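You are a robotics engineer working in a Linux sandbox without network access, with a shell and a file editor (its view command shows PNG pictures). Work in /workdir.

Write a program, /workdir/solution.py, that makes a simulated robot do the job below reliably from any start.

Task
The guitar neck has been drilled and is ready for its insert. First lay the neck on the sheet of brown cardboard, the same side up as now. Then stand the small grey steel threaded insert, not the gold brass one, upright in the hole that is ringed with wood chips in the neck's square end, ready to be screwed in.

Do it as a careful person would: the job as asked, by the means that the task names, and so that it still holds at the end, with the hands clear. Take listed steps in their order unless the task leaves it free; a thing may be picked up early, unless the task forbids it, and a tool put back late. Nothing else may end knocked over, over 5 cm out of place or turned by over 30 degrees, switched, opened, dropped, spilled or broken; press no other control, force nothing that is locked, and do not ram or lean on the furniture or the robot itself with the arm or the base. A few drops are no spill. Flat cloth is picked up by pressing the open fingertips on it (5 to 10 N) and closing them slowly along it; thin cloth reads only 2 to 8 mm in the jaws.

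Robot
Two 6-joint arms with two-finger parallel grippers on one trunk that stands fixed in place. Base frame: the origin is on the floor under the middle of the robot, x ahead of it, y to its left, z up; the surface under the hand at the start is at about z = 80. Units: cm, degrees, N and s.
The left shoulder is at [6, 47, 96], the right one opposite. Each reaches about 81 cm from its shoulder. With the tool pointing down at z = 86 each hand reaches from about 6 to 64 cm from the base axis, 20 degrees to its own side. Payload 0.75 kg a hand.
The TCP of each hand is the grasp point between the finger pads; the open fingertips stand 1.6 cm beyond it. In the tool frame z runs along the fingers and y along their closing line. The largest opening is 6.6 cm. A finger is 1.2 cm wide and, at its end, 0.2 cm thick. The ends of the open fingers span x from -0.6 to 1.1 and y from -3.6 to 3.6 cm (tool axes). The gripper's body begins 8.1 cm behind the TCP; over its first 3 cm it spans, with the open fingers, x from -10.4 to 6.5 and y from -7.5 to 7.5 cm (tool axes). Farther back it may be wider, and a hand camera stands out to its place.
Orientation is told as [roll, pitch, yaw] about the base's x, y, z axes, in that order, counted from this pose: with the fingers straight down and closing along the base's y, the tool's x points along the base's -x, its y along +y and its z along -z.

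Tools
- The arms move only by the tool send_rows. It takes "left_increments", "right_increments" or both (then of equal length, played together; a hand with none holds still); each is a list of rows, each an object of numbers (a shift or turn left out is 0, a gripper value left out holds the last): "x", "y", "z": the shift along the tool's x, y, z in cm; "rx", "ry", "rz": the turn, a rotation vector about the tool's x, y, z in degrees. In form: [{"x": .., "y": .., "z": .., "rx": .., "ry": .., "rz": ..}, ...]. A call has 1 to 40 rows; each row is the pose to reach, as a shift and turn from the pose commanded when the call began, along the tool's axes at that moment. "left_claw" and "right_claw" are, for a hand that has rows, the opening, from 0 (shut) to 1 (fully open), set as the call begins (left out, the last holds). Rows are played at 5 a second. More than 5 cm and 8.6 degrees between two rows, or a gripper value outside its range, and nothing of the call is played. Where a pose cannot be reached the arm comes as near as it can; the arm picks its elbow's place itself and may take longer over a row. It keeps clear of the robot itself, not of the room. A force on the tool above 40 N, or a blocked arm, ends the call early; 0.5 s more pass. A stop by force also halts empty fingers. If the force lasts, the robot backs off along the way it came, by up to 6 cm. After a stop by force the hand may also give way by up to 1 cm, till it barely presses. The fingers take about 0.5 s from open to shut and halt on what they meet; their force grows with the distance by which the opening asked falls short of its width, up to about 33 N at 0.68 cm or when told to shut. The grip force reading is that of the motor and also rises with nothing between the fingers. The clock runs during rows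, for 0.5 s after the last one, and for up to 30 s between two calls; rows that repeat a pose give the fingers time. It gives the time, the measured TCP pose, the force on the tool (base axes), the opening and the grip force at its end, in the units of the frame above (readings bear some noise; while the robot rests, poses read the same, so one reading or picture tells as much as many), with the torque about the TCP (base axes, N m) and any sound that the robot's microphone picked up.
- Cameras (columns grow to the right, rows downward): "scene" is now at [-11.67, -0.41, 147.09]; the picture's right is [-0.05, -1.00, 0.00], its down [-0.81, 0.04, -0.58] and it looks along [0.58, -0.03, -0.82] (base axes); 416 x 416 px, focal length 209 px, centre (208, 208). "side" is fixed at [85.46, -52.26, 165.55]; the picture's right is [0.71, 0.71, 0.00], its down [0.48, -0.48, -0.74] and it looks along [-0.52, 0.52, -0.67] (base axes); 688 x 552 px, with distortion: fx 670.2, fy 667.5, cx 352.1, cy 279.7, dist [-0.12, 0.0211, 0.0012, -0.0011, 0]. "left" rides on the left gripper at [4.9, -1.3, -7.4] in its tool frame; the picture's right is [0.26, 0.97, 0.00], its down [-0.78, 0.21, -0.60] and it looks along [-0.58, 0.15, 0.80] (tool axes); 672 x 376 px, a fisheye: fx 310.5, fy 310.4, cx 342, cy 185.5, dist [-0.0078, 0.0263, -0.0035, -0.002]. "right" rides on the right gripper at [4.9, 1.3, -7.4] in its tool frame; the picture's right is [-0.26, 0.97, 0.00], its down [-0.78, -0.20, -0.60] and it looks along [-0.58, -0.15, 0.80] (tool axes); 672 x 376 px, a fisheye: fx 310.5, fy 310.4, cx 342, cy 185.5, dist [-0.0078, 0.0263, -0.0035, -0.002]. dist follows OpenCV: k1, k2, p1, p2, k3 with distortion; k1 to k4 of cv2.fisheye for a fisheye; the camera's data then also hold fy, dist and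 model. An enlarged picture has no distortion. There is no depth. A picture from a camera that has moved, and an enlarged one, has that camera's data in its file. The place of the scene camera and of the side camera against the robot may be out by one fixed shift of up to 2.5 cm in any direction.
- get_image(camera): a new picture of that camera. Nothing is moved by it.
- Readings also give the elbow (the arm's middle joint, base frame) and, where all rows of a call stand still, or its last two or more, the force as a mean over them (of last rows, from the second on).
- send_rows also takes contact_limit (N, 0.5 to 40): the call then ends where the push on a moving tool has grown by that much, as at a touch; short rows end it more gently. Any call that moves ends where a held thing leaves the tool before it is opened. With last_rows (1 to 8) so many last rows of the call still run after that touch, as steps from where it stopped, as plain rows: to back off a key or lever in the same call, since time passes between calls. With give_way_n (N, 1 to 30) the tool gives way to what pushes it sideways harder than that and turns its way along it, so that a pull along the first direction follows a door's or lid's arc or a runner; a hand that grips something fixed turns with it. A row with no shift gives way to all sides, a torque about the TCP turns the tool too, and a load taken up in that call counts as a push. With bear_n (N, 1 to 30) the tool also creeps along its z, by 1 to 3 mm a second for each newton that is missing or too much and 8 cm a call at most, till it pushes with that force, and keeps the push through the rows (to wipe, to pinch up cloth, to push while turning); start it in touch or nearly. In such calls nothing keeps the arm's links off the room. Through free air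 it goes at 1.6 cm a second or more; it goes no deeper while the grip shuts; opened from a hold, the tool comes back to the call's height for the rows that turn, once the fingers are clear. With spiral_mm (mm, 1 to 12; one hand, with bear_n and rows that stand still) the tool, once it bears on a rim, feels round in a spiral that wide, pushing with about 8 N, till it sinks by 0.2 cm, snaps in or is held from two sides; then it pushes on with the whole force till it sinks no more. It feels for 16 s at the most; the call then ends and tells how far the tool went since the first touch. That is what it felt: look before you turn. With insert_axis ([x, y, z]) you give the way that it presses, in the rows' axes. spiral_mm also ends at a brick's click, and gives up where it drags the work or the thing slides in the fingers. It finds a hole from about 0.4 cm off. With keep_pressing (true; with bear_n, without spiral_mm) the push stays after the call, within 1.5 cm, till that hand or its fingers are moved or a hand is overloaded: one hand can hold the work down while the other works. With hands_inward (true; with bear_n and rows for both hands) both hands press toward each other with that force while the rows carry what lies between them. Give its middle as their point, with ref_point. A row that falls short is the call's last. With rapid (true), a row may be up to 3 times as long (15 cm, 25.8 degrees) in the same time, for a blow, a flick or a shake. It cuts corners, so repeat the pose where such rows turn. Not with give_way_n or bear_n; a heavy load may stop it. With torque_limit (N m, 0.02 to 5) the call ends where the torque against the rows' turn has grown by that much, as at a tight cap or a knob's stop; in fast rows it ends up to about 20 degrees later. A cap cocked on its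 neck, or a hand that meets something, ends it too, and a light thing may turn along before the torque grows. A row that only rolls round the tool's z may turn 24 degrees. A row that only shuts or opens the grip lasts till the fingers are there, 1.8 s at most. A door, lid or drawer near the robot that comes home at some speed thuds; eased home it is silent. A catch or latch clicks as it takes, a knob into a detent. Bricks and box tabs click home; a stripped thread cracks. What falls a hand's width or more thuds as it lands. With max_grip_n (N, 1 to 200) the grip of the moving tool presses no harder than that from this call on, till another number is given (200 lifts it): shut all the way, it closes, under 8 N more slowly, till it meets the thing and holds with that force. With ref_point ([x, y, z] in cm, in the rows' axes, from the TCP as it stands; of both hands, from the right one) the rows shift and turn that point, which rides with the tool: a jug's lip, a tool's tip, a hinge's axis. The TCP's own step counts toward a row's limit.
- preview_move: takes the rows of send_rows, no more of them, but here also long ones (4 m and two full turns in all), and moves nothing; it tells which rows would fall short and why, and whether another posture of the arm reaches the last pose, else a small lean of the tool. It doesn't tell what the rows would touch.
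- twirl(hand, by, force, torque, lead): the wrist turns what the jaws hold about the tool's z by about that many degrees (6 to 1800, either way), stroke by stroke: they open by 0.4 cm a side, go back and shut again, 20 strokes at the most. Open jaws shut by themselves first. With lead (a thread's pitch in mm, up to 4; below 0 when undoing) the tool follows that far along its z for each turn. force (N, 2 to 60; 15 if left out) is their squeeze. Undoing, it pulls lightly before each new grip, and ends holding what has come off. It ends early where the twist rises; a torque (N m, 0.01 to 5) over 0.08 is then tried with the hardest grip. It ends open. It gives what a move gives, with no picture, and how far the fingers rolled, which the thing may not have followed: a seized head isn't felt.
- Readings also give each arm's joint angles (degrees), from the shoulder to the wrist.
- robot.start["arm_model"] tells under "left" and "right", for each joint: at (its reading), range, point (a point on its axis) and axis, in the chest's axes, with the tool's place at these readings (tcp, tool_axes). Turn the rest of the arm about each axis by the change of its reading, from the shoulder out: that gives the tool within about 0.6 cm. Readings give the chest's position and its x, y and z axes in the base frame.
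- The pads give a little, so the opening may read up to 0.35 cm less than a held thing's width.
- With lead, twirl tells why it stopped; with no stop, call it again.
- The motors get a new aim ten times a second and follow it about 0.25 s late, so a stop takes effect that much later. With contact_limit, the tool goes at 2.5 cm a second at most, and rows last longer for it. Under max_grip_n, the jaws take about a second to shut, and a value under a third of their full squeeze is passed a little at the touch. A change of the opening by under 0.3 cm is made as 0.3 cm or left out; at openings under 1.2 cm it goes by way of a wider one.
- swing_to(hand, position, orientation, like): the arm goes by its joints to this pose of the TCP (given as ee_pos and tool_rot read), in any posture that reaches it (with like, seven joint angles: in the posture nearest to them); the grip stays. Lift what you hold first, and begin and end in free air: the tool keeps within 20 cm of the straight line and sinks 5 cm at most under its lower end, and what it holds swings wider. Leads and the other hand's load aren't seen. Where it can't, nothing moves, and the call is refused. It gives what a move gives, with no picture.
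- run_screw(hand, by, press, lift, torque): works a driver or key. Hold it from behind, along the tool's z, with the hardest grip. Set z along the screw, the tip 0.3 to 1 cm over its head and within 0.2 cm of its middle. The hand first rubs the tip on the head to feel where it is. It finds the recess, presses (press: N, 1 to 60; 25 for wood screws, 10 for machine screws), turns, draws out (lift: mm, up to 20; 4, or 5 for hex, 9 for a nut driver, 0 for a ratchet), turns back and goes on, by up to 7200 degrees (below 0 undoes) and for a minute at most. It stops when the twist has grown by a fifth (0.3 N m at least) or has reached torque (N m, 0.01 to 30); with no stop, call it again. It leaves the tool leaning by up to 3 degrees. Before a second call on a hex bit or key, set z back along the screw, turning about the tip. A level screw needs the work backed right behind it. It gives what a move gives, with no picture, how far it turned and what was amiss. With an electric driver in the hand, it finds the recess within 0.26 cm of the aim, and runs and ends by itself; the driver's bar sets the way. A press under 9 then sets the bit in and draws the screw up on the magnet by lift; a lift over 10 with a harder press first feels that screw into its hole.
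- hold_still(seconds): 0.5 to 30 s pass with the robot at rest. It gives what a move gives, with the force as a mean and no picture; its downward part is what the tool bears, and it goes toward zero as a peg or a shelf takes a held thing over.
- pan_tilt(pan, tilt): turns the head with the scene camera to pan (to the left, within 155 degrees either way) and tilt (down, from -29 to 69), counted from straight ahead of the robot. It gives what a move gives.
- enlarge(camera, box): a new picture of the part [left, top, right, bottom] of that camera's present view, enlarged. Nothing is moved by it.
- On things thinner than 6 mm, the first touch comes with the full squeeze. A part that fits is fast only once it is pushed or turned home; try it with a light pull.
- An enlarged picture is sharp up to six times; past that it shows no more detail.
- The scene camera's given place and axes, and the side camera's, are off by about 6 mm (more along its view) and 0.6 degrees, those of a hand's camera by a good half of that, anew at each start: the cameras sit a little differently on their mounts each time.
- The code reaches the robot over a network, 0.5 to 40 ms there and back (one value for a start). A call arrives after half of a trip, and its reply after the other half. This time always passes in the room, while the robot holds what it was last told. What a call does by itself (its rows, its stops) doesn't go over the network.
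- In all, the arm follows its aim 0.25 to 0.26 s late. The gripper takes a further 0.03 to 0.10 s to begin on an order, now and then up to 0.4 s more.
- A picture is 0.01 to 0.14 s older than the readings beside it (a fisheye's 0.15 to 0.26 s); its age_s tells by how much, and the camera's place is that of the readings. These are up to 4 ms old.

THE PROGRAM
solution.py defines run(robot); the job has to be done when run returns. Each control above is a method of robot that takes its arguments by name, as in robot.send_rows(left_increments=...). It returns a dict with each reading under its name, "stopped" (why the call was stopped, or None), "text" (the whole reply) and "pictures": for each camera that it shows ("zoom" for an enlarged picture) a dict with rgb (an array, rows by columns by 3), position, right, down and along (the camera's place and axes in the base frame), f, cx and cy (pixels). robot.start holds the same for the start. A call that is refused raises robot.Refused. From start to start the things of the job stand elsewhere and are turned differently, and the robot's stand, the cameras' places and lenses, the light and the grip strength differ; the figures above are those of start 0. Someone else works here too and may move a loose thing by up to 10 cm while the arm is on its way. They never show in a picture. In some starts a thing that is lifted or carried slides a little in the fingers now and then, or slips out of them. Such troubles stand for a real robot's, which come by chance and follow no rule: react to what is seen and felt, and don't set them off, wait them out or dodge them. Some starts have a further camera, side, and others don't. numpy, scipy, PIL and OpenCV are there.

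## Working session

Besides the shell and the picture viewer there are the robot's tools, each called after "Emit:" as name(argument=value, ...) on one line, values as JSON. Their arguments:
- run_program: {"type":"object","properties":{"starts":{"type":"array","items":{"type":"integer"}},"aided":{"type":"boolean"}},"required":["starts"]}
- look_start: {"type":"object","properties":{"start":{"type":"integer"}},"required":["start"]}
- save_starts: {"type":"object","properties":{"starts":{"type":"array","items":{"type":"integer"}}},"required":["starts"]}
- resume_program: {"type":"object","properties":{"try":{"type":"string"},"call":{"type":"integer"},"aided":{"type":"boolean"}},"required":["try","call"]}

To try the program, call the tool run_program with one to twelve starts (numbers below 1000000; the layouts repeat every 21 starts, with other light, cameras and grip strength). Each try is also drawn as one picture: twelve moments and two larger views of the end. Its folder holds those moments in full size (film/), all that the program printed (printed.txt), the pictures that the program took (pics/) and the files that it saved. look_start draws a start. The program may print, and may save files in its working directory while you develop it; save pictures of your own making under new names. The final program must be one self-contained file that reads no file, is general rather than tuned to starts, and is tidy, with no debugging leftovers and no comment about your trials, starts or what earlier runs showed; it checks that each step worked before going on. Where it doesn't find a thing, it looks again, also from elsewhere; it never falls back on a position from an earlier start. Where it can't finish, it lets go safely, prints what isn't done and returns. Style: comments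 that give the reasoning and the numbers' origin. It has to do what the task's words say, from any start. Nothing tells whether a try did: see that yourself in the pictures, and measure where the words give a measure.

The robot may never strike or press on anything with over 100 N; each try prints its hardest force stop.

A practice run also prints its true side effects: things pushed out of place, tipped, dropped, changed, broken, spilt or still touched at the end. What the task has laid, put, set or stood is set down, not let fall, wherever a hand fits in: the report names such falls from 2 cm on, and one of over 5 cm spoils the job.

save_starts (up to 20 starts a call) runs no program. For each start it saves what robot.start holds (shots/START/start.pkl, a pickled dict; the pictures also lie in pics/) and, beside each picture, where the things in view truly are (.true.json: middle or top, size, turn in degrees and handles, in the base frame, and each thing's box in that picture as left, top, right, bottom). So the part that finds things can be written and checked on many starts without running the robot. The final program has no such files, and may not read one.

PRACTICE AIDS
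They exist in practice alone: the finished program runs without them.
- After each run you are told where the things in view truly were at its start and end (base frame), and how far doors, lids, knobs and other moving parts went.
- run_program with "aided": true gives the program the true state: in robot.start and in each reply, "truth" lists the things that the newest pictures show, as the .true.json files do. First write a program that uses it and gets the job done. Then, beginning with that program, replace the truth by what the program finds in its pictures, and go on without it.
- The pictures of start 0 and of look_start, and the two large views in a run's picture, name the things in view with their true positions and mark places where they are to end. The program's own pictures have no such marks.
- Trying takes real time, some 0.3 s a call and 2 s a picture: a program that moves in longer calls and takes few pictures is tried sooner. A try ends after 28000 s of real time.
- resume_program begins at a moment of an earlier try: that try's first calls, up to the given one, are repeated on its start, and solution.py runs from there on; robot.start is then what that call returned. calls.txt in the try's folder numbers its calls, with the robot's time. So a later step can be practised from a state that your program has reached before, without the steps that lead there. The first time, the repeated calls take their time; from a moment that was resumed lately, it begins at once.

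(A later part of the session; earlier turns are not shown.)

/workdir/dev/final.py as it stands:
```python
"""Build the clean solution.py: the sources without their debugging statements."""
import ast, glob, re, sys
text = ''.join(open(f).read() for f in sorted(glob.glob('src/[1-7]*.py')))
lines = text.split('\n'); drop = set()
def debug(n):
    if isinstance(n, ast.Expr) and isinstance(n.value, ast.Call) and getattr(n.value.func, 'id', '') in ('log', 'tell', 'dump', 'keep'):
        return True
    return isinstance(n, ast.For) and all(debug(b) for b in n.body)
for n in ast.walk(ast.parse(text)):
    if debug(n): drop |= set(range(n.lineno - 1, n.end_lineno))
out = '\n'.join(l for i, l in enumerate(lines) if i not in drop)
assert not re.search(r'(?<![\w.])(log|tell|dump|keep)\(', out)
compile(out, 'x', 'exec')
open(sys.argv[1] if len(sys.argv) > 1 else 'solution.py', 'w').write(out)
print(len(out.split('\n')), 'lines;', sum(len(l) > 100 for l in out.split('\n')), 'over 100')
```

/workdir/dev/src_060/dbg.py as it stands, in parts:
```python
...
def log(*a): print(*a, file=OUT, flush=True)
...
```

Emit:
run_program(starts=[1304,2305,3306,4307,5308,6309,7310,8311,9312,10313,11314,12315])

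```text
start 1304: the program ran to its end; ended at 144 s after 97 calls; force stops 0; side effects: none; picture: runs/061_start1304/film.png
truly, at the start (base frame, cm): guitar neck middle [23.9, 39.6, 81.3], turned 89.0 degrees; cardboard sheet middle [55.6, 5.2, 80.2], turned 92.0 degrees; steel threaded insert middle [46.9, -4.1, 81.0], turned 92.0 degrees; neck heel hole top [23.7, 13.3, 80.9], turned 89.0 degrees; brass threaded insert middle [46.6, 5.9, 81.0], turned 92.0 degrees; black neck bolt middle [35.0, 65.0, 83.6], turned -90.0 degrees; left bench drawer middle [42.2, 45.0, 67.8], slid to 0.0 (shut 0.0, open 34.0); mahogany trial block middle [35.0, 65.0, 81.4], turned -90.0 degrees; long hex key middle [48.3, 70.0, 81.0], turned -90.0 degrees
truly, at the end (base frame, cm): guitar neck middle [53.5, 9.4, 81.7], turned 86.0 degrees; cardboard sheet middle [55.6, 5.2, 80.2], turned 92.0 degrees; steel threaded insert middle [51.8, -16.9, 83.7], turned 79.0 degrees; neck heel hole top [51.9, -16.9, 81.3], turned 86.0 degrees; black neck bolt middle [35.0, 65.0, 83.6], turned -90.0 degrees; mahogany trial block middle [35.0, 65.0, 81.4], turned -90.0 degrees; plywood board middle [62.6, -55.1, 97.8], turned -90.0 degrees; drill press switch middle [56.6, -54.3, 133.2], turned to -25.0 degrees (shut -25.0, open 25.0); grip mat middle [63.5, -56.5, 97.2], its own corners [[50.2, -36.0, 97.2], [50.2, -76.1, 97.2], [71.0, -77.4, 97.2], [80.0, -36.0, 97.2]], 100% lying open; drill chuck middle [65.0, -55.0, 118.1], turned to 0.0 degrees (shut 0.0, open 360.0); long hex key middle [48.3, 70.0, 81.0], turned -90.0 degrees; drill press table middle [64.5, -55.6, 95.4], slid to 0.0 (shut 0.0, open 4.0); quill lock lever middle [63.9, -47.5, 128.0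], turned to 70.0 degrees (shut 0.0, open 70.0); drill quill middle [65.0, -55.0, 128.9], slid to 0.0 (shut 0.0, open 6.0); vise jaw middle [20.8, 83.0, 85.8], slid to 8.0 (shut 0.0, open 9.0); left bench drawer middle [42.2, 45.0, 67.8], slid to 0.0 (shut 0.0, open 34.0)
truly, parts that move: left bench drawer slides from 0 (shut) to 340 (open) mm: 0 at the start, 0 to 0 on the way, 0 at the end; vise jaw slides from 0 (shut) to 90 (open) mm: 80 at the start, 80 to 80 on the way, 80 at the end; drill chuck turns from 0 (shut) to 360 (open) degrees: 0 at the start, 0 to 0 on the way, 0 at the end; drill press table slides from 0 (shut) to 40 (open) mm: 0 at the start, 0 to 0 on the way, 0 at the end; quill lock lever turns from 0 (shut) to 70 (open) degrees: 70 at the start, 70 to 70 on the way, 70 at the end; drill quill slides from 0 (shut) to 60 (open) mm: 0 at the start, 0 to 0 on the way, 0 at the end; drill press switch turns from -25 (shut) to 25 (open) degrees: -25 at the start, -25 to -25 on the way, -25 at the end; vise handle turns from 0 (shut) to 8100 (open) degrees: 7200 at the start, 7200 to 7200 on the way, 7200 at the end

start 2305: the program ran to its end; ended at 153 s after 104 calls; force stops 0; side effects: none; picture: runs/061_start2305/film.png
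truly, at the start (base frame, cm): guitar neck middle [31.5, -18.4, 81.3], turned -90.0 degrees; cardboard sheet middle [57.7, 6.3, 80.2], turned 90.0 degrees; steel threaded insert middle [48.6, -2.6, 81.0], turned 90.0 degrees; neck heel hole top [31.5, 8.0, 80.9], turned -90.0 degrees; brass threaded insert middle [48.7, 7.4, 81.0], turned 90.0 degrees
truly, at the end (base frame, cm): guitar neck middle [54.4, 1.4, 81.7], turned -94.0 degrees; cardboard sheet middle [57.7, 6.3, 80.2], turned 90.0 degrees; steel threaded insert middle [56.2, 27.7, 83.7], turned 112.0 degrees; neck heel hole top [56.2, 27.7, 81.3], turned -94.0 degrees; black neck bolt middle [35.0, 65.0, 83.6], turned -90.0 degrees; mahogany trial block middle [35.0, 65.0, 81.4], turned -90.0 degrees; plywood board middle [62.6, -55.1, 97.8], turned -90.0 degrees; drill press switch middle [56.6, -54.3, 133.2], turned to -25.0 degrees (shut -25.0, open 25.0); grip mat middle [63.5, -56.5, 97.2], its own corners [[50.2, -36.0, 97.2], [50.2, -76.1, 97.2], [71.0, -77.4, 97.2], [80.0, -36.0, 97.2]], 100% lying open; drill chuck middle [65.0, -55.0, 118.1], turned to 0.0 degrees (shut 0.0, open 360.0); long hex key middle [48.3, 70.0, 81.0], turned -90.0 degrees; drill press table middle [64.5, -55.6, 95.4], slid to 0.0 (shut 0.0, open 4.0); quill lock lever middle [63.9, -47.5, 128.0], turned to 70.0 degrees (shut 0.0, open 70.0); drill quill middle [65.0, -55.0, 128.9], slid to 0.0 (shut 0.0, open 6.0); vise jaw middle [20.8, 83.0, 85.8], slid to 8.0 (shut 0.0, open 9.0)
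truly, parts that move: vise jaw slides from 0 (shut) to 90 (open) mm: 80 at the start, 80 to 80 on the way, 80 at the end; drill press switch turns from -25 (shut) to 25 (open) degrees: -25 at the start, -25 to -25 on the way, -25 at the end; drill chuck turns from 0 (shut) to 360 (open) degrees: 0 at the start, 0 to 0 on the way, 0 at the end; drill press table slides from 0 (shut) to 40 (open) mm: 0 at the start, 0 to 0 on the way, 0 at the end; quill lock lever turns from 0 (shut) to 70 (open) degrees: 70 at the start, 70 to 70 on the way, 70 at the end; drill quill slides from 0 (shut) to 60 (open) mm: 0 at the start, 0 to 0 on the way, 0 at the end

start 3306: the program ran to its end; ended at 193 s after 133 calls; force stops 0; side effects: none; picture: runs/061_start3306/film.png
truly, at the start (base frame, cm): guitar neck middle [26.6, -19.5, 81.3], turned -97.0 degrees; cardboard sheet middle [54.0, 8.0, 80.2], turned -90.0 degrees; steel threaded insert middle [63.0, 17.0, 81.0], turned -90.0 degrees; neck heel hole top [29.9, 6.6, 80.9], turned -97.0 degrees; brass threaded insert middle [63.0, 7.0, 81.0], turned -90.0 degrees
truly, at the end (base frame, cm): guitar neck middle [44.8, 5.4, 81.7], turned -90.0 degrees; cardboard sheet middle [54.0, 8.0, 80.2], turned -90.0 degrees; steel threaded insert middle [44.9, 31.8, 83.7], turned -86.0 degrees; neck heel hole top [44.9, 31.8, 81.3], turned -90.0 degrees; black neck bolt middle [35.0, 65.0, 83.6], turned -90.0 degrees; mahogany trial block middle [35.0, 65.0, 81.4], turned -90.0 degrees; plywood board middle [62.6, -55.1, 97.8], turned -90.0 degrees; long hex key middle [48.3, 70.0, 81.0], turned -90.0 degrees; grip mat middle [63.5, -56.5, 97.2], its own corners [[50.2, -36.0, 97.2], [50.2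, -76.1, 97.2], [71.0, -77.3, 97.2], [80.0, -36.0, 97.2]], 100% lying open; drill chuck middle [65.0, -55.0, 118.1], turned to 0.0 degrees (shut 0.0, open 360.0); drill press table middle [64.5, -55.6, 95.4], slid to 0.0 (shut 0.0, open 4.0); quill lock lever middle [63.9, -47.4, 128.0], turned to 70.0 degrees (shut 0.0, open 70.0); vise jaw middle [20.8, 83.0, 85.8], slid to 8.0 (shut 0.0, open 9.0); drill quill middle [65.0, -55.0, 128.9], slid to 0.0 (shut 0.0, open 6.0)
truly, parts that move: vise jaw slides from 0 (shut) to 90 (open) mm: 80 at the start, 80 to 80 on the way, 80 at the end; drill press switch turns from -25 (shut) to 25 (open) degrees: -25 at the start, -25 to -25 on the way, -25 at the end; drill chuck turns from 0 (shut) to 360 (open) degrees: 0 at the start, 0 to 0 on the way, 0 at the end; drill press table slides from 0 (shut) to 40 (open) mm: 0 at the start, 0 to 0 on the way, 0 at the end; quill lock lever turns from 0 (shut) to 70 (open) degrees: 70 at the start, 70 to 70 on the way, 70 at the end; drill quill slides from 0 (shut) to 60 (open) mm: 0 at the start, 0 to 0 on the way, 0 at the end; sixth tuner post turns from -720 (shut) to 720 (open) degrees: -0 at the start, -0 to -0 on the way, -0 at the end
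Looking again: a move was cut short: stopped in row 6 (left hand): the held thing left the tool; the commanded pose is now the measured one.

start 4307: the program ran to its end; ended at 358 s after 245 calls; force stops 0; side effects: none; picture: runs/061_start4307/film.png
truly, at the start (base frame, cm): guitar neck middle [23.9, 39.6, 81.3], turned 89.0 degrees; cardboard sheet middle [55.6, 5.2, 80.2], turned 92.0 degrees; steel threaded insert middle [46.9, -4.1, 81.0], turned 92.0 degrees; neck heel hole top [23.7, 13.3, 80.9], turned 89.0 degrees; brass threaded insert middle [46.6, 5.9, 81.0], turned 92.0 degrees; left bench drawer middle [42.2, 45.0, 67.8], slid to 0.0 (shut 0.0, open 34.0); black neck bolt middle [35.0, 65.0, 83.6], turned -90.0 degrees; mahogany trial block middle [35.0, 65.0, 81.4], turned -90.0 degrees; right bench drawer middle [42.2, -13.0, 67.8], slid to 0.0 (shut 0.0, open 34.0); long hex key middle [48.3, 70.0, 81.0], turned -90.0 degrees
truly, at the end (base frame, cm): guitar neck middle [54.0, 10.2, 81.7], turned 86.0 degrees; cardboard sheet middle [55.6, 5.2, 80.2], turned 92.0 degrees; steel threaded insert middle [52.0, -16.0, 83.7], turned 82.0 degrees; neck heel hole top [52.0, -16.1, 81.3], turned 86.0 degrees; mahogany trial block middle [35.0, 65.0, 81.4], turned -90.0 degrees; plywood board middle [62.6, -55.1, 97.8], turned -90.0 degrees; drill press switch middle [56.7, -54.3, 133.2], turned to -25.0 degrees (shut -25.0, open 25.0); grip mat middle [63.5, -56.5, 97.2], its own corners [[50.2, -36.0, 97.2], [50.2, -76.1, 97.2], [71.0, -77.3, 97.2], [80.0, -36.0, 97.2]], 100% lying open; drill chuck middle [65.0, -55.0, 118.1], turned to 0.0 degrees (shut 0.0, open 360.0); long hex key middle [48.3, 70.0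, 81.0], turned -90.0 degrees; drill press table middle [64.5, -55.6, 95.4], slid to 0.0 (shut 0.0, open 4.0); quill lock lever middle [63.9, -47.4, 128.0], turned to 70.0 degrees (shut 0.0, open 70.0); drill quill middle [65.0, -55.0, 128.9], slid to 0.0 (shut 0.0, open 6.0); vise jaw middle [20.8, 83.0, 85.8], slid to 8.0 (shut 0.0, open 9.0)
truly, parts that move: left bench drawer slides from 0 (shut) to 340 (open) mm: 0 at the start, 0 to 0 on the way, 0 at the end; right bench drawer slides from 0 (shut) to 340 (open) mm: 0 at the start, 0 to 0 on the way, 0 at the end; vise jaw slides from 0 (shut) to 90 (open) mm: 80 at the start, 80 to 80 on the way, 80 at the end; drill chuck turns from 0 (shut) to 360 (open) degrees: 0 at the start, 0 to 0 on the way, 0 at the end; drill press table slides from 0 (shut) to 40 (open) mm: 0 at the start, 0 to 0 on the way, 0 at the end; quill lock lever turns from 0 (shut) to 70 (open) degrees: 70 at the start, 70 to 70 on the way, 70 at the end; drill quill slides from 0 (shut) to 60 (open) mm: 0 at the start, 0 to 0 on the way, 0 at the end; drill press switch turns from -25 (shut) to 25 (open) degrees: -25 at the start, -25 to -25 on the way, -25 at the end
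Looking again: a move was cut short: stopped in row 5 (left hand): the held thing left the tool; the commanded pose is now the measured one.
Looking again: a move was cut short: stopped in row 9 (left hand): the held thing left the tool; the commanded pose is now the measured one.
Looking again: a move was cut short: stopped in row 6 (left hand): the held thing left the tool; the commanded pose is now the measured one.
Looking again: a move was cut short: stopped in row 9 (right hand): the held thing left the tool; the commanded pose is now the measured one.

start 5308: the program ran to its end; ended at 146 s after 99 calls; force stops 0; side effects: none; picture: runs/061_start5308/film.png
truly, at the start (base frame, cm): guitar neck middle [31.5, -18.4, 81.3], turned -90.0 degrees; cardboard sheet middle [57.7, 6.3, 80.2], turned 90.0 degrees; steel threaded insert middle [48.6, -2.6, 81.0], turned 90.0 degrees; neck heel hole top [31.5, 8.0, 80.9], turned -90.0 degrees; brass threaded insert middle [48.7, 7.4, 81.0], turned 90.0 degrees; right bench drawer middle [42.2, -13.0, 67.8], slid to 0.0 (shut 0.0, open 34.0)
truly, at the end (base frame, cm): guitar neck middle [55.1, 5.7, 81.7], turned -97.0 degrees; cardboard sheet middle [57.7, 6.3, 80.2], turned 90.0 degrees; steel threaded insert middle [58.1, 31.8, 83.7], turned 124.0 degrees; neck heel hole top [58.2, 31.8, 81.3], turned -97.0 degrees; black neck bolt middle [35.0, 65.0, 83.6], turned -90.0 degrees; mahogany trial block middle [35.0, 65.0, 81.4], turned -90.0 degrees; plywood board middle [62.6, -55.1, 97.8], turned -90.0 degrees; drill press switch middle [56.6, -54.3, 133.2], turned to -25.0 degrees (shut -25.0, open 25.0); grip mat middle [63.5, -56.5, 97.2], its own corners [[50.2, -36.0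, 97.2], [50.2, -76.1, 97.2], [71.0, -77.4, 97.2], [80.0, -36.0, 97.2]], 100% lying open; drill chuck middle [65.0, -55.0, 118.1], turned to 0.0 degrees (shut 0.0, open 360.0); long hex key middle [48.3, 70.0, 81.0], turned -90.0 degrees; drill press table middle [64.5, -55.6, 95.4], slid to 0.0 (shut 0.0, open 4.0); quill lock lever middle [63.9, -47.5, 128.0], turned to 70.0 degrees (shut 0.0, open 70.0); drill quill middle [65.0, -55.0, 128.9], slid to 0.0 (shut 0.0, open 6.0); vise jaw middle [20.8, 83.0, 85.8], slid to 8.0 (shut 0.0, open 9.0)
truly, parts that move: right bench drawer slides from 0 (shut) to 340 (open) mm: 0 at the start, 0 to 0 on the way, 0 at the end; vise jaw slides from 0 (shut) to 90 (open) mm: 80 at the start, 80 to 80 on the way, 80 at the end; left bench drawer slides from 0 (shut) to 340 (open) mm: 0 at the start, 0 to 0 on the way, 0 at the end; drill press switch turns from -25 (shut) to 25 (open) degrees: -25 at the start, -25 to -25 on the way, -25 at the end; drill chuck turns from 0 (shut) to 360 (open) degrees: 0 at the start, 0 to 0 on the way, 0 at the end; drill press table slides from 0 (shut) to 40 (open) mm: 0 at the start, 0 to 0 on the way, 0 at the end; quill lock lever turns from 0 (shut) to 70 (open) degrees: 70 at the start, 70 to 70 on the way, 70 at the end; drill quill slides from 0 (shut) to 60 (open) mm: 0 at the start, 0 to 0 on the way, 0 at the end

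start 6309: the program ran to its end; ended at 376 s after 252 calls; force stops 0; side effects: none; picture: runs/061_start6309/film.png
truly, at the start (base frame, cm): guitar neck middle [26.6, -19.5, 81.3], turned -97.0 degrees; cardboard sheet middle [54.0, 8.0, 80.2], turned -90.0 degrees; steel threaded insert middle [63.0, 17.0, 81.0], turned -90.0 degrees; neck heel hole top [29.9, 6.6, 80.9], turned -97.0 degrees; brass threaded insert middle [63.0, 7.0, 81.0], turned -90.0 degrees
truly, at the end (base frame, cm): guitar neck middle [45.2, 4.4, 81.7], turned -89.0 degrees; cardboard sheet middle [54.0, 8.0, 80.2], turned -90.0 degrees; steel threaded insert middle [44.8, 30.8, 83.7], turned -101.0 degrees; neck heel hole top [44.8, 30.7, 81.3], turned -89.0 degrees; black neck bolt middle [35.0, 65.0, 83.6], turned -90.0 degrees; mahogany trial block middle [35.0, 65.0, 81.4], turned -90.0 degrees; plywood board middle [62.6, -55.1, 97.8], turned -90.0 degrees; long hex key middle [48.3, 70.0, 81.0], turned -90.0 degrees; grip mat middle [63.5, -56.5, 97.2], its own corners [[50.2, -36.0, 97.2], [50.2, -76.1, 97.2], [71.0, -77.4, 97.2], [80.0, -36.0, 97.2]], 100% lying open; drill chuck middle [65.0, -55.0, 118.1], turned to 0.0 degrees (shut 0.0, open 360.0); drill press table middle [64.5, -55.6, 95.4], slid to 0.0 (shut 0.0, open 4.0); quill lock lever middle [63.9, -47.5, 128.0], turned to 70.0 degrees (shut 0.0, open 70.0); vise jaw middle [20.8, 83.0, 85.8], slid to 8.0 (shut 0.0, open 9.0); drill quill middle [65.0, -55.0, 128.9], slid to 0.0 (shut 0.0, open 6.0)
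truly, parts that move: vise jaw slides from 0 (shut) to 90 (open) mm: 80 at the start, 80 to 80 on the way, 80 at the end; drill press switch turns from -25 (shut) to 25 (open) degrees: -25 at the start, -25 to -25 on the way, -25 at the end; drill chuck turns from 0 (shut) to 360 (open) degrees: 0 at the start, 0 to 0 on the way, 0 at the end; drill press table slides from 0 (shut) to 40 (open) mm: 0 at the start, 0 to 0 on the way, 0 at the end; quill lock lever turns from 0 (shut) to 70 (open) degrees: 70 at the start, 70 to 70 on the way, 70 at the end; drill quill slides from 0 (shut) to 60 (open) mm: 0 at the start, 0 to 0 on the way, 0 at the end; sixth tuner post turns from -720 (shut) to 720 (open) degrees: -0 at the start, -0 to -0 on the way, -0 at the end
Looking again: a move was cut short: stopped in row 8 (left hand): the held thing left the tool; the commanded pose is now the measured one.
Looking again: a move was cut short: stopped in row 5 (right hand): the held thing left the tool; the commanded pose is now the measured one.
Looking again: a move was cut short: stopped in row 4 (left hand): the held thing left the tool; the commanded pose is now the measured one.
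Looking again: a move was cut short: stopped in row 9 (right hand): the held thing left the tool; the commanded pose is now the measured one.

start 7310: the program ran to its end; ended at 224 s after 154 calls; force stops 0; side effects: none; picture: runs/061_start7310/film.png
truly, at the start (base frame, cm): guitar neck middle [23.9, 39.6, 81.3], turned 89.0 degrees; cardboard sheet middle [55.6, 5.2, 80.2], turned 92.0 degrees; steel threaded insert middle [46.9, -4.1, 81.0], turned 92.0 degrees; neck heel hole top [23.7, 13.3, 80.9], turned 89.0 degrees; brass threaded insert middle [46.6, 5.9, 81.0], turned 92.0 degrees; black neck bolt middle [35.0, 65.0, 83.6], turned -90.0 degrees; mahogany trial block middle [35.0, 65.0, 81.4], turned -90.0 degrees; long hex key middle [48.3, 70.0, 81.0], turned -90.0 degrees
truly, at the end (base frame, cm): guitar neck middle [53.7, 10.2, 81.7], turned 86.0 degrees; cardboard sheet middle [55.6, 5.2, 80.2], turned 92.0 degrees; neck heel hole top [51.8, -16.1, 81.3], turned 86.0 degrees; black neck bolt middle [35.0, 65.0, 83.6], turned -90.0 degrees; mahogany trial block middle [35.0, 65.0, 81.4], turned -90.0 degrees; plywood board middle [62.6, -55.1, 97.8], turned -90.0 degrees; drill press switch middle [56.7, -54.3, 133.2], turned to -25.0 degrees (shut -25.0, open 25.0); grip mat middle [63.5, -56.5, 97.2], its own corners [[50.2, -36.0, 97.2], [50.2, -76.1, 97.2], [71.0, -77.3, 97.2], [80.0, -36.0, 97.2]], 100% lying open; drill chuck middle [65.0, -55.0, 118.1], turned to 0.0 degrees (shut 0.0, open 360.0); long hex key middle [48.3, 70.0, 81.0], turned -90.0 degrees; drill press table middle [64.5, -55.6, 95.4], slid to 0.0 (shut 0.0, open 4.0); quill lock lever middle [63.9, -47.4, 128.0], turned to 70.0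 degrees (shut 0.0, open 70.0); drill quill middle [65.0, -55.0, 128.9], slid to 0.0 (shut 0.0, open 6.0); vise jaw middle [20.8, 83.0, 85.8], slid to 8.0 (shut 0.0, open 9.0)
truly, parts that move: vise jaw slides from 0 (shut) to 90 (open) mm: 80 at the start, 80 to 80 on the way, 80 at the end; drill press switch turns from -25 (shut) to 25 (open) degrees: -25 at the start, -25 to -25 on the way, -25 at the end; drill chuck turns from 0 (shut) to 360 (open) degrees: 0 at the start, 0 to 0 on the way, 0 at the end; drill press table slides from 0 (shut) to 40 (open) mm: 0 at the start, 0 to 0 on the way, 0 at the end; quill lock lever turns from 0 (shut) to 70 (open) degrees: 70 at the start, 70 to 70 on the way, 70 at the end; drill quill slides from 0 (shut) to 60 (open) mm: 0 at the start, 0 to 0 on the way, 0 at the end; vise handle turns from 0 (shut) to 8100 (open) degrees: 7200 at the start, 7200 to 7200 on the way, 7200 at the end; left bench drawer slides from 0 (shut) to 340 (open) mm: 0 at the start, 0 to 0 on the way, 0 at the end
Looking again: a move was cut short: stopped in row 7 (right hand): the held thing left the tool; the commanded pose is now the measured one.
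Looking again: the steel insert is not where it was expected.

start 8311: the program ran to its end; ended at 214 s after 152 calls; force stops 0; side effects: none; picture: runs/061_start8311/film.png
truly, at the start (base frame, cm): guitar neck middle [31.5, -18.4, 81.3], turned -90.0 degrees; cardboard sheet middle [57.7, 6.3, 80.2], turned 90.0 degrees; steel threaded insert middle [48.6, -2.6, 81.0], turned 90.0 degrees; neck heel hole top [31.5, 8.0, 80.9], turned -90.0 degrees; brass threaded insert middle [48.7, 7.4, 81.0], turned 90.0 degrees
truly, at the end (base frame, cm): guitar neck middle [54.9, 5.0, 81.7], turned -97.0 degrees; cardboard sheet middle [57.7, 6.3, 80.2], turned 90.0 degrees; steel threaded insert middle [58.0, 31.2, 83.7], turned 153.0 degrees; neck heel hole top [58.0, 31.2, 81.3], turned -97.0 degrees; black neck bolt middle [35.0, 65.0, 83.6], turned -90.0 degrees; mahogany trial block middle [35.0, 65.0, 81.4], turned -90.0 degrees; plywood board middle [62.6, -55.1, 97.8], turned -90.0 degrees; grip mat middle [63.5, -56.5, 97.2], its own corners [[50.2, -36.0, 97.2], [50.2, -76.1, 97.2], [71.0, -77.4, 97.2], [80.0, -36.0, 97.2]], 100% lying open; drill chuck middle [65.0, -55.0, 118.1], turned to 0.0 degrees (shut 0.0, open 360.0); long hex key middle [48.3, 70.0, 81.0], turned -90.0 degrees; drill press table middle [64.5, -55.6, 95.4], slid to 0.0 (shut 0.0, open 4.0); quill lock lever middle [63.9, -47.5, 128.0], turned to 70.0 degrees (shut 0.0, open 70.0); drill quill middle [65.0, -55.0, 128.9], slid to 0.0 (shut 0.0, open 6.0); vise jaw middle [20.8, 83.0, 85.8], slid to 8.0 (shut 0.0, open 9.0)
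truly, parts that move: vise jaw slides from 0 (shut) to 90 (open) mm: 80 at the start, 80 to 80 on the way, 80 at the end; drill press switch turns from -25 (shut) to 25 (open) degrees: -25 at the start, -25 to -25 on the way, -25 at the end; drill chuck turns from 0 (shut) to 360 (open) degrees: 0 at the start, 0 to 0 on the way, 0 at the end; drill press table slides from 0 (shut) to 40 (open) mm: 0 at the start, 0 to 0 on the way, 0 at the end; quill lock lever turns from 0 (shut) to 70 (open) degrees: 70 at the start, 70 to 70 on the way, 70 at the end; drill quill slides from 0 (shut) to 60 (open) mm: 0 at the start, 0 to 0 on the way, 0 at the end
Looking again: the steel insert is not where it was expected.

start 9312: the program ran to its end; ended at 167 s after 117 calls; force stops 0; side effects: none; picture: runs/061_start9312/film.png
truly, at the start (base frame, cm): guitar neck middle [26.6, -19.5, 81.3], turned -97.0 degrees; cardboard sheet middle [54.0, 8.0, 80.2], turned -90.0 degrees; steel threaded insert middle [63.0, 17.0, 81.0], turned -90.0 degrees; neck heel hole top [29.9, 6.6, 80.9], turned -97.0 degrees; brass threaded insert middle [63.0, 7.0, 81.0], turned -90.0 degrees; left bench drawer middle [42.2, 45.0, 67.8], slid to 0.0 (shut 0.0, open 34.0); black neck bolt middle [35.0, 65.0, 83.6], turned -90.0 degrees; right bench drawer middle [42.2, -13.0, 67.8], slid to 0.0 (shut 0.0, open 34.0); mahogany trial block middle [35.0, 65.0, 81.4], turned -90.0 degrees
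truly, at the end (base frame, cm): guitar neck middle [45.1, 5.2, 81.7], turned -90.0 degrees; cardboard sheet middle [54.0, 8.0, 80.2], turned -90.0 degrees; neck heel hole top [45.3, 31.5, 81.3], turned -90.0 degrees; black neck bolt middle [35.0, 65.0, 83.6], turned -90.0 degrees; mahogany trial block middle [35.0, 65.0, 81.4], turned -90.0 degrees; plywood board middle [62.6, -55.1, 97.8], turned -90.0 degrees; drill press switch middle [56.6, -54.3, 133.2], turned to -25.0 degrees (shut -25.0, open 25.0); long hex key middle [48.3, 70.0, 81.0], turned -90.0 degrees; grip mat middle [63.5, -56.5, 97.2], its own corners [[50.2, -36.0, 97.2], [50.2, -76.1, 97.2], [71.0, -77.4, 97.2], [80.0, -36.0, 97.2]], 100% lying open; drill chuck middle [65.0, -55.0, 118.1], turned to 0.0 degrees (shut 0.0, open 360.0); drill press table middle [64.5, -55.6, 95.4], slid to 0.0 (shut 0.0, open 4.0); quill lock lever middle [63.9, -47.5, 128.0], turned to 70.0 degrees (shut 0.0, open 70.0); vise jaw middle [20.8, 83.0, 85.8], slid to 8.0 (shut 0.0, open 9.0); drill quill middle [65.0, -55.0, 128.9], slid to 0.0 (shut 0.0, open 6.0)
truly, parts that move: left bench drawer slides from 0 (shut) to 340 (open) mm: 0 at the start, 0 to 0 on the way, 0 at the end; right bench drawer slides from 0 (shut) to 340 (open) mm: 0 at the start, 0 to 0 on the way, 0 at the end; vise jaw slides from 0 (shut) to 90 (open) mm: 80 at the start, 80 to 80 on the way, 80 at the end; drill press switch turns from -25 (shut) to 25 (open) degrees: -25 at the start, -25 to -25 on the way, -25 at the end; drill chuck turns from 0 (shut) to 360 (open) degrees: 0 at the start, 0 to 0 on the way, 0 at the end; drill press table slides from 0 (shut) to 40 (open) mm: 0 at the start, 0 to 0 on the way, 0 at the end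; quill lock lever turns from 0 (shut) to 70 (open) degrees: 70 at the start, 70 to 70 on the way, 70 at the end; drill quill slides from 0 (shut) to 60 (open) mm: 0 at the start, 0 to 0 on the way, 0 at the end
Looking again: the steel insert is not where it was expected.

start 10313: the program ran to its end; ended at 140 s after 97 calls; force stops 0; side effects: none; picture: runs/061_start10313/film.png
truly, at the start (base frame, cm): guitar neck middle [23.9, 39.6, 81.3], turned 89.0 degrees; cardboard sheet middle [55.6, 5.2, 80.2], turned 92.0 degrees; steel threaded insert middle [46.9, -4.1, 81.0], turned 92.0 degrees; neck heel hole top [23.7, 13.3, 80.9], turned 89.0 degrees; brass threaded insert middle [46.6, 5.9, 81.0], turned 92.0 degrees; black neck bolt middle [35.0, 65.0, 83.6], turned -90.0 degrees; mahogany trial block middle [35.0, 65.0, 81.4], turned -90.0 degrees; long hex key middle [48.3, 70.0, 81.0], turned -90.0 degrees
truly, at the end (base frame, cm): guitar neck middle [52.9, 10.2, 81.7], turned 86.0 degrees; cardboard sheet middle [55.6, 5.2, 80.2], turned 92.0 degrees; steel threaded insert middle [51.1, -16.1, 83.7], turned 109.0 degrees; neck heel hole top [51.2, -16.1, 81.3], turned 86.0 degrees; black neck bolt middle [35.0, 65.0, 83.6], turned -90.0 degrees; mahogany trial block middle [35.0, 65.0, 81.4], turned -90.0 degrees; plywood board middle [62.6, -55.1, 97.8], turned -90.0 degrees; grip mat middle [63.5, -56.5, 97.2], its own corners [[50.2, -36.0, 97.2], [50.2, -76.1, 97.2], [71.0, -77.3, 97.2], [80.0, -36.0, 97.2]], 100% lying open; drill chuck middle [65.0, -55.0, 118.1], turned to 0.0 degrees (shut 0.0, open 360.0); long hex key middle [48.3, 70.0, 81.0], turned -90.0 degrees; drill press table middle [64.5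, -55.6, 95.4], slid to 0.0 (shut 0.0, open 4.0); quill lock lever middle [63.9, -47.4, 128.0], turned to 70.0 degrees (shut 0.0, open 70.0); drill quill middle [65.0, -55.0, 128.9], slid to 0.0 (shut 0.0, open 6.0); vise jaw middle [20.8, 83.0, 85.8], slid to 8.0 (shut 0.0, open 9.0); left bench drawer middle [42.2, 45.0, 67.8], slid to 0.0 (shut 0.0, open 34.0)
truly, parts that move: vise jaw slides from 0 (shut) to 90 (open) mm: 80 at the start, 80 to 80 on the way, 80 at the end; drill chuck turns from 0 (shut) to 360 (open) degrees: 0 at the start, 0 to 0 on the way, 0 at the end; drill press table slides from 0 (shut) to 40 (open) mm: 0 at the start, 0 to 0 on the way, 0 at the end; quill lock lever turns from 0 (shut) to 70 (open) degrees: 70 at the start, 70 to 70 on the way, 70 at the end; drill quill slides from 0 (shut) to 60 (open) mm: 0 at the start, 0 to 0 on the way, 0 at the end; vise handle turns from 0 (shut) to 8100 (open) degrees: 7200 at the start, 7200 to 7200 on the way, 7200 at the end; left bench drawer slides from 0 (shut) to 340 (open) mm: 0 at the start, 0 to 0 on the way, 0 at the end

start 11314: the program ran to its end; ended at 144 s after 97 calls; force stops 0; side effects: none; picture: runs/061_start11314/film.png
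truly, at the start (base frame, cm): guitar neck middle [31.5, -18.4, 81.3], turned -90.0 degrees; cardboard sheet middle [57.7, 6.3, 80.2], turned 90.0 degrees; steel threaded insert middle [48.6, -2.6, 81.0], turned 90.0 degrees; neck heel hole top [31.5, 8.0, 80.9], turned -90.0 degrees; brass threaded insert middle [48.7, 7.4, 81.0], turned 90.0 degrees; plywood board middle [62.6, -55.1, 97.8], turned -90.0 degrees; grip mat middle [63.5, -56.5, 97.2], its own corners [[50.2, -36.0, 97.2], [50.2, -76.1, 97.2], [71.0, -77.4, 97.2], [80.0, -36.0, 97.2]], 100% lying open
truly, at the end (base frame, cm): guitar neck middle [54.8, 1.7, 81.7], turned -94.0 degrees; cardboard sheet middle [57.7, 6.3, 80.2], turned 90.0 degrees; steel threaded insert middle [56.8, 28.0, 83.7], turned 117.0 degrees; neck heel hole top [56.9, 28.0, 81.3], turned -94.0 degrees; black neck bolt middle [35.0, 65.0, 83.6], turned -90.0 degrees; mahogany trial block middle [35.0, 65.0, 81.4], turned -90.0 degrees; plywood board middle [62.6, -55.1, 97.8], turned -90.0 degrees; drill press switch middle [56.6, -54.3, 133.2], turned to -25.0 degrees (shut -25.0, open 25.0); grip mat middle [63.5, -56.5, 97.2], its own corners [[50.2, -36.0, 97.2], [50.2, -76.1, 97.2], [71.0, -77.4, 97.2], [80.0, -36.0, 97.2]], 100% lying open; drill chuck middle [65.0, -55.0, 118.1], turned to 0.0 degrees (shut 0.0, open 360.0); long hex key middle [48.3, 70.0, 81.0], turned -90.0 degrees; drill press table middle [64.5, -55.6, 95.4], slid to 0.0 (shut 0.0, open 4.0); quill lock lever middle [63.9, -47.5, 128.0], turned to 70.0 degrees (shut 0.0, open 70.0); vise jaw middle [20.8, 83.0, 85.8], slid to 8.0 (shut 0.0, open 9.0); drill quill middle [65.0, -55.0, 128.9], slid to 0.0 (shut 0.0, open 6.0)
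truly, parts that move: vise jaw slides from 0 (shut) to 90 (open) mm: 80 at the start, 80 to 80 on the way, 80 at the end; drill press switch turns from -25 (shut) to 25 (open) degrees: -25 at the start, -25 to -25 on the way, -25 at the end; drill chuck turns from 0 (shut) to 360 (open) degrees: 0 at the start, 0 to 0 on the way, 0 at the end; drill press table slides from 0 (shut) to 40 (open) mm: 0 at the start, 0 to 0 on the way, 0 at the end; quill lock lever turns from 0 (shut) to 70 (open) degrees: 70 at the start, 70 to 70 on the way, 70 at the end; drill quill slides from 0 (shut) to 60 (open) mm: 0 at the start, 0 to 0 on the way, 0 at the end

start 12315: the program ran to its end; ended at 294 s after 197 calls; force stops 0; side effects: none; picture: runs/061_start12315/film.png
truly, at the start (base frame, cm): guitar neck middle [26.6, -19.5, 81.3], turned -97.0 degrees; cardboard sheet middle [54.0, 8.0, 80.2], turned -90.0 degrees; steel threaded insert middle [63.0, 17.0, 81.0], turned -90.0 degrees; neck heel hole top [29.9, 6.6, 80.9], turned -97.0 degrees; right bench drawer middle [42.2, -13.0, 67.8], slid to 0.0 (shut 0.0, open 34.0); brass threaded insert middle [63.0, 7.0, 81.0], turned -90.0 degrees
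truly, at the end (base frame, cm): guitar neck middle [44.7, 4.9, 81.7], turned -90.0 degrees; cardboard sheet middle [54.0, 8.0, 80.2], turned -90.0 degrees; steel threaded insert middle [44.7, 31.3, 83.7], turned -86.0 degrees; neck heel hole top [44.7, 31.3, 81.3], turned -90.0 degrees; black neck bolt middle [35.0, 65.0, 83.6], turned -90.0 degrees; mahogany trial block middle [35.0, 65.0, 81.4], turned -90.0 degrees; plywood board middle [62.6, -55.1, 97.8], turned -90.0 degrees; drill press switch middle [56.7, -54.3, 133.2], turned to -25.0 degrees (shut -25.0, open 25.0); long hex key middle [48.3, 70.0, 81.0], turned -90.0 degrees; grip mat middle [63.5, -56.5, 97.2], its own corners [[50.2, -36.0, 97.2], [50.2, -76.1, 97.2], [71.0, -77.3, 97.2], [80.0, -36.0, 97.2]], 100% lying open; drill chuck middle [65.0, -55.0, 118.1], turned to 0.0 degrees (shut 0.0, open 360.0); drill press table middle [64.5, -55.6, 95.4], slid to 0.0 (shut 0.0, open 4.0); quill lock lever middle [63.9, -47.4, 128.0], turned to 70.0 degrees (shut 0.0, open 70.0); vise jaw middle [20.8, 83.0, 85.8], slid to 8.0 (shut 0.0, open 9.0); drill quill middle [65.0, -55.0, 128.9], slid to 0.0 (shut 0.0, open 6.0)
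truly, parts that move: right bench drawer slides from 0 (shut) to 340 (open) mm: 0 at the start, 0 to 0 on the way, 0 at the end; vise jaw slides from 0 (shut) to 90 (open) mm: 80 at the start, 80 to 80 on the way, 80 at the end; left bench drawer slides from 0 (shut) to 340 (open) mm: 0 at the start, 0 to 0 on the way, 0 at the end; drill press switch turns from -25 (shut) to 25 (open) degrees: -25 at the start, -25 to -25 on the way, -25 at the end; drill chuck turns from 0 (shut) to 360 (open) degrees: 0 at the start, 0 to 0 on the way, 0 at the end; drill press table slides from 0 (shut) to 40 (open) mm: 0 at the start, 0 to 0 on the way, 0 at the end; quill lock lever turns from 0 (shut) to 70 (open) degrees: 70 at the start, 70 to 70 on the way, 70 at the end; drill quill slides from 0 (shut) to 60 (open) mm: 0 at the start, 0 to 0 on the way, 0 at the end
Looking again: a move was cut short: stopped in row 9 (right hand): the held thing left the tool; the commanded pose is now the measured one.
Looking again: a move was cut short: stopped in row 9 (left hand): the held thing left the tool; the commanded pose is now the measured one.
Looking again: a move was cut short: stopped in row 7 (right hand): the held thing left the tool; the commanded pose is now the measured one.
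```

```bash
cd /workdir; ls runs/061_start7310/pics | tail -24 | tr '\n' ' '; for r in 7310 9312; do grep -E "RESULT|^survey" runs/061_start$r/log.txt | tail -2 | cut -c1-170; done
cat > dev/endview.py <<'E'
"""python3 dev/endview.py RUN ... : the last hand close-up and the reddest part of the last head tiles"""
import sys,glob,json,numpy as np,cv2
tiles=[];S=300
for r in sys.argv[1:]:
    fs=sorted(glob.glob(f'runs/{r}/pics/*.png'))
    last=max(i for i,f in enumerate(fs) if 'scene' in f and 'zoom' not in f)
    head=[f for f in fs[last+1:]]
    hand=[f for f in fs[:last] if 'zoom' in f][-1]
    best=None
    for f in head:
        im=cv2.imread(f).astype(np.float32)+8
        red=np.log(im[...,2]/im[...,1]); m=cv2.GaussianBlur(((red>0.5)&(im[...,1]>1.15*im[...,0])).astype(np.float32),(0,0),14)
        m[:40]=m[-40:]=0; m[:,:40]=m[:,-40:]=0
        y,x=np.unravel_index(m.argmax(),m.shape)
        if best is None or m.max()>best[0]: best=(m.max(),cv2.imread(f)[y-40:y+40,x-40:x+40])
    a=cv2.resize(cv2.imread(hand),(S,S),interpolation=cv2.INTER_AREA); b=cv2.resize(best[1],(S,S),interpolation=cv2.INTER_CUBIC)
    cv2.putText(a,r.split('start')[1],(5,22),0,.7,(255,255,255),2); tiles+=[a,b]
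while len(tiles)%4: tiles.append(0*tiles[0])
cv2.imwrite('v/m.png',np.vstack([np.hstack(tiles[i:i+4]) for i in range(0,len(tiles),4)]))
E
python3 dev/endview.py 061_start7310 061_start9312
```

```text
157_zoom.json 157_zoom.png 162_zoom.json 162_zoom.png 169_scene.json 169_scene.png 170_zoom.json 170_zoom.png 171_zoom.json 171_zoom.png 172_zoom.json 172_zoom.png 173_zoom.json 173_zoom.png 174_zoom.json 174_zoom.png 175_zoom.json 175_zoom.png 176_zoom.json 176_zoom.png 177_zoom.json 177_zoom.png 178_zoom.json 178_zoom.png RESULT [ 0.05  0.01 -0.07] 0.14551086272194674
survey neck [ 49.86 -15.19] 85.91526957342992 sheet [53.69  6.3 ] 92.0 steel [ 49.82 -15.12  83.1 ] [44.74  6.77 80.4 ] 0.9859009610817561
RESULT [-0.01 -0.05 -0.02] 0.7751636241674856
survey neck [45.08 30.75] -90.98928639287845 sheet [53.44  7.58] 89.5 steel [45.04 30.93 83.1 ] [62.65  6.32 80.4 ] 0.9955816023995714
```

View /workdir/v/m.png

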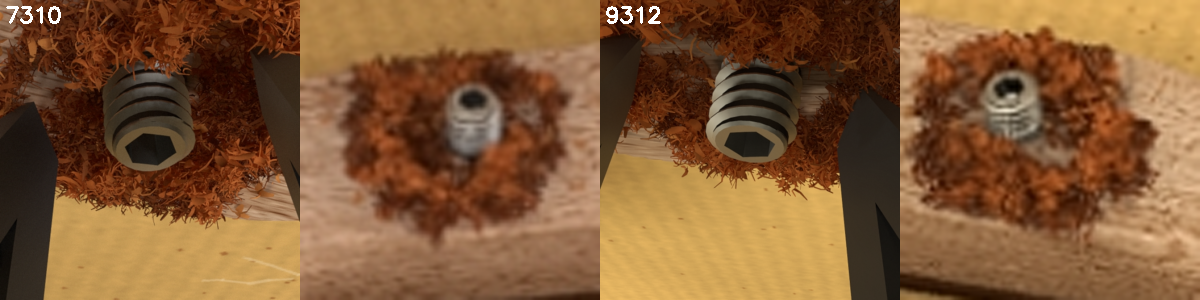

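```bash
cd /workdir; python3 dev/final.py; python3 dev/lint.py solution.py | head -2; grep -nE "\blog\(|tell\(|dump\(|pickle|open\(|start [0-9]|trial|run [0-9]|earlier|debug|TODO" solution.py | grep -v "np.log"; sed -n '136,500p' solution.py | awk 'BEGIN{p=1} /the head camera.s map/{p=0} /^# -+ /&&!/head camera.s map/{p=1} p'
```

```text
1740 lines; 0 over 100
unused ['_', 'run'] attrs set()
undefined set()
def outside_neck(neck, points):
    """How far points lie from the neck's outline (below 0: on the neck)."""
    along, across = np.moveaxis(neck.local(points), -1, 0)
    beyond = np.maximum(NECK_OUTLINE[0, 0] - along, along - NECK_OUTLINE[-1, 0])
    return np.maximum(np.abs(across) - half_width(along), beyond)


def surface_z(sheet, points):
    return np.where(inside_sheet(sheet, points) > 0, SHEET_Z, BENCH_Z)


# ---------------------------------------------------------------- pictures

class View:
    """A picture with its camera: pinhole, or fisheye for a hand's whole picture."""

    def __init__(self, picture):
        self.rgb = picture["rgb"]
        self.pos = np.array(picture["position"], float)
        self.axes = nearest_rotation(np.array([picture[k] for k in ("right", "down", "along")]).T)
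        self.focal = np.array([picture["f"], picture.get("fy", picture["f"])])
        self.centre = np.array([picture["cx"], picture["cy"]])
        self.fisheye = picture["dist"] if picture.get("model") == "fisheye" else None

    def moved(self, pivot, shift, rotation):
        other = copy.copy(self)
        other.pos = pivot + shift + rotation @ (self.pos - pivot)
        other.axes = rotation @ self.axes
        return other

    def pixels_per_cm(self, point):
        return self.focal[0] / norm(point - self.pos)

    def stretch(self, angle):
        return 1 + sum(k * angle ** (2 * i + 2) for i, k in enumerate(self.fisheye))

    def project(self, points):
        q = (np.asarray(points, float) - self.pos) @ self.axes
        if self.fisheye is None:
            return q[..., :2] / np.maximum(q[..., 2:], 1e-3) * self.focal + self.centre
        radius = norm(q[..., :2])[..., None] + 1e-9
        angle = np.minimum(np.arctan2(radius, q[..., 2:]), 1.5)   # the lens model folds back later
        return q[..., :2] / radius * angle * self.stretch(angle) * self.focal + self.centre

    def ray(self, pixels):
        xy = (np.asarray(pixels, float) - self.centre) / self.focal
        radius = norm(xy)[..., None] + 1e-9
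        angle = np.arctan(radius)
        if self.fisheye is not None:
            for _ in range(8):
                angle = radius / self.stretch(angle)
        return np.concatenate([xy / radius * np.sin(angle), np.cos(angle)], -1) @ self.axes.T

    def on_level(self, pixels, z):
        ray = self.ray(pixels)
        return self.pos + ray * (z - self.pos[2]) / ray[..., 2:]

    def relevel(self, point, z):
        """The place at height z that this camera sees in line with the point."""
        return self.on_level(self.project(point), z)

    def sample(self, points):
        """The colours at a grid of points, and how many pixels each lies inside the border."""
        uv = self.project(points).astype(np.float32)
        inset = np.minimum(uv, np.array(self.rgb.shape[1::-1]) - 1 - uv).min(-1)
        colours = cv2.remap(self.rgb, uv[..., 0], uv[..., 1], cv2.INTER_LINEAR,
                            borderMode=cv2.BORDER_REPLICATE)
        return colours.astype(np.float32), inset


def grid(low, high, step):
    """The xy of a top-down picture whose rows run along x and columns along y."""
    lines = [np.arange(*limits) for limits in zip(low, high, np.broadcast_to(step, 2))]
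    return np.stack(np.meshgrid(*lines, indexing="ij"), -1)


def blur(image, sigma):
    return cv2.GaussianBlur(image.astype(np.float32), (0, 0), sigma)


def disc(radius):
    return cv2.getStructuringElement(cv2.MORPH_ELLIPSE, (2 * radius + 1,) * 2)


def shrunk(mask):
    return cv2.erode(mask.astype(np.uint8), np.ones((3, 3), np.uint8)) > 0


def brightness(rgb):
    """In logarithms, so that contrasts read the same in any light; the 8 tames dark grain."""
    return np.log(rgb[..., :2].mean(-1).astype(np.float32) + 8)


def ratio(rgb, a, b):
    """One channel against another, likewise: (0, 1) tells redness and (1, 2) yellowness."""
    return np.log((rgb[..., a] + np.float32(8)) / (rgb[..., b] + np.float32(8)))


def bare_ground(rgb):
    """Wood or card, as against the black arms, the grey floor and coloured tools."""
    red = rgb[..., 0]
    lit = red > 0.4 * np.percentile(red, 90)
    return lit & (red > 1.25 * rgb[..., 2]) & (red > 0.96 * rgb[..., 1])


def peak(image):
    return np.unravel_index(np.argmax(image), image.shape)


def peaks(image, spacing, floor):
    """Local maxima over a floor, the highest first."""
    top = cv2.dilate(image, np.ones((spacing, spacing), np.uint8))
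    found = np.argwhere((image == top) & (image > floor))
    return sorted(map(tuple, found), key=lambda index: -image[index])


# ---------------------------------------------------------------- a hand's picture on the map

def grain(rgb, mask):
    """The finest pattern in brightness and in hue, evened out in contrast; 0 off the mask."""
    mask = shrunk(mask)

    def smooth(image, width):
        return blur(image * mask, width) / (blur(mask, width) + 1e-4)

    layers = []
    for image in (brightness(rgb), ratio(rgb, 1, 2)):
        detail = smooth(image, 1.0) - smooth(image, 3.5)
        contrast = np.sqrt(smooth(detail ** 2, 6.0) + 0.008 ** 2)   # 0.008 is the cameras' noise
        layers.append(detail * mask / contrast)
    return np.dstack(layers), mask


class Patch:
    """The part of the map that a hand's camera sees, at one coarseness."""

    def __init__(self, survey, view, step, margin):
        reach = 2.2 * (view.pos[2] - BENCH_Z)       # farther out the view is too flat to match
        xy = grid(view.pos[:2] - reach - margin, view.pos[:2] + reach + margin, 1.0)
        rows, cols = np.nonzero((view.sample(at_height(xy, BENCH_Z))[1] > 0)
                                & (norm(xy - view.pos[:2]) < reach))
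        xy = grid(xy[rows.min(), cols.min()] - margin, xy[rows.max(), cols.max()] + margin, step)
        self.step, self.reach = step, reach
        self.points = at_height(xy, surface_z(survey.sheet, xy))
        rgb, seen = survey.colours(self.points)
        # The neck looks different from the two cameras, and hides what is behind it.
        behind = survey.relevel(xy, BENCH_Z, BENCH_Z + NECK_HEIGHT)
        clear = np.minimum(outside_neck(survey.neck, xy), outside_neck(survey.neck, behind))
        self.flat = seen & (clear > 0.5)
        self.map, self.mask = grain(rgb, self.flat & bare_ground(rgb))

    def seen_by(self, view):
        """A picture laid on the patch, and where it shows bare ground."""
        rgb, inset = view.sample(self.points)
        usable = (inset > 2) & (norm(self.points[..., :2] - view.pos[:2]) < self.reach)
        ground = np.zeros_like(usable)
        ground[usable] = bare_ground(rgb[usable])
        return rgb, ground

    def refine(self, view, rounds):
        """Gauss-Newton on the camera's six freedoms. Returns the view and the correlation."""
        score = 0.0
        for _ in range(rounds):
            rgb, ground = self.seen_by(view)
            image, mask = grain(rgb, ground & self.flat)
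            mask = shrunk(mask & self.mask)
```

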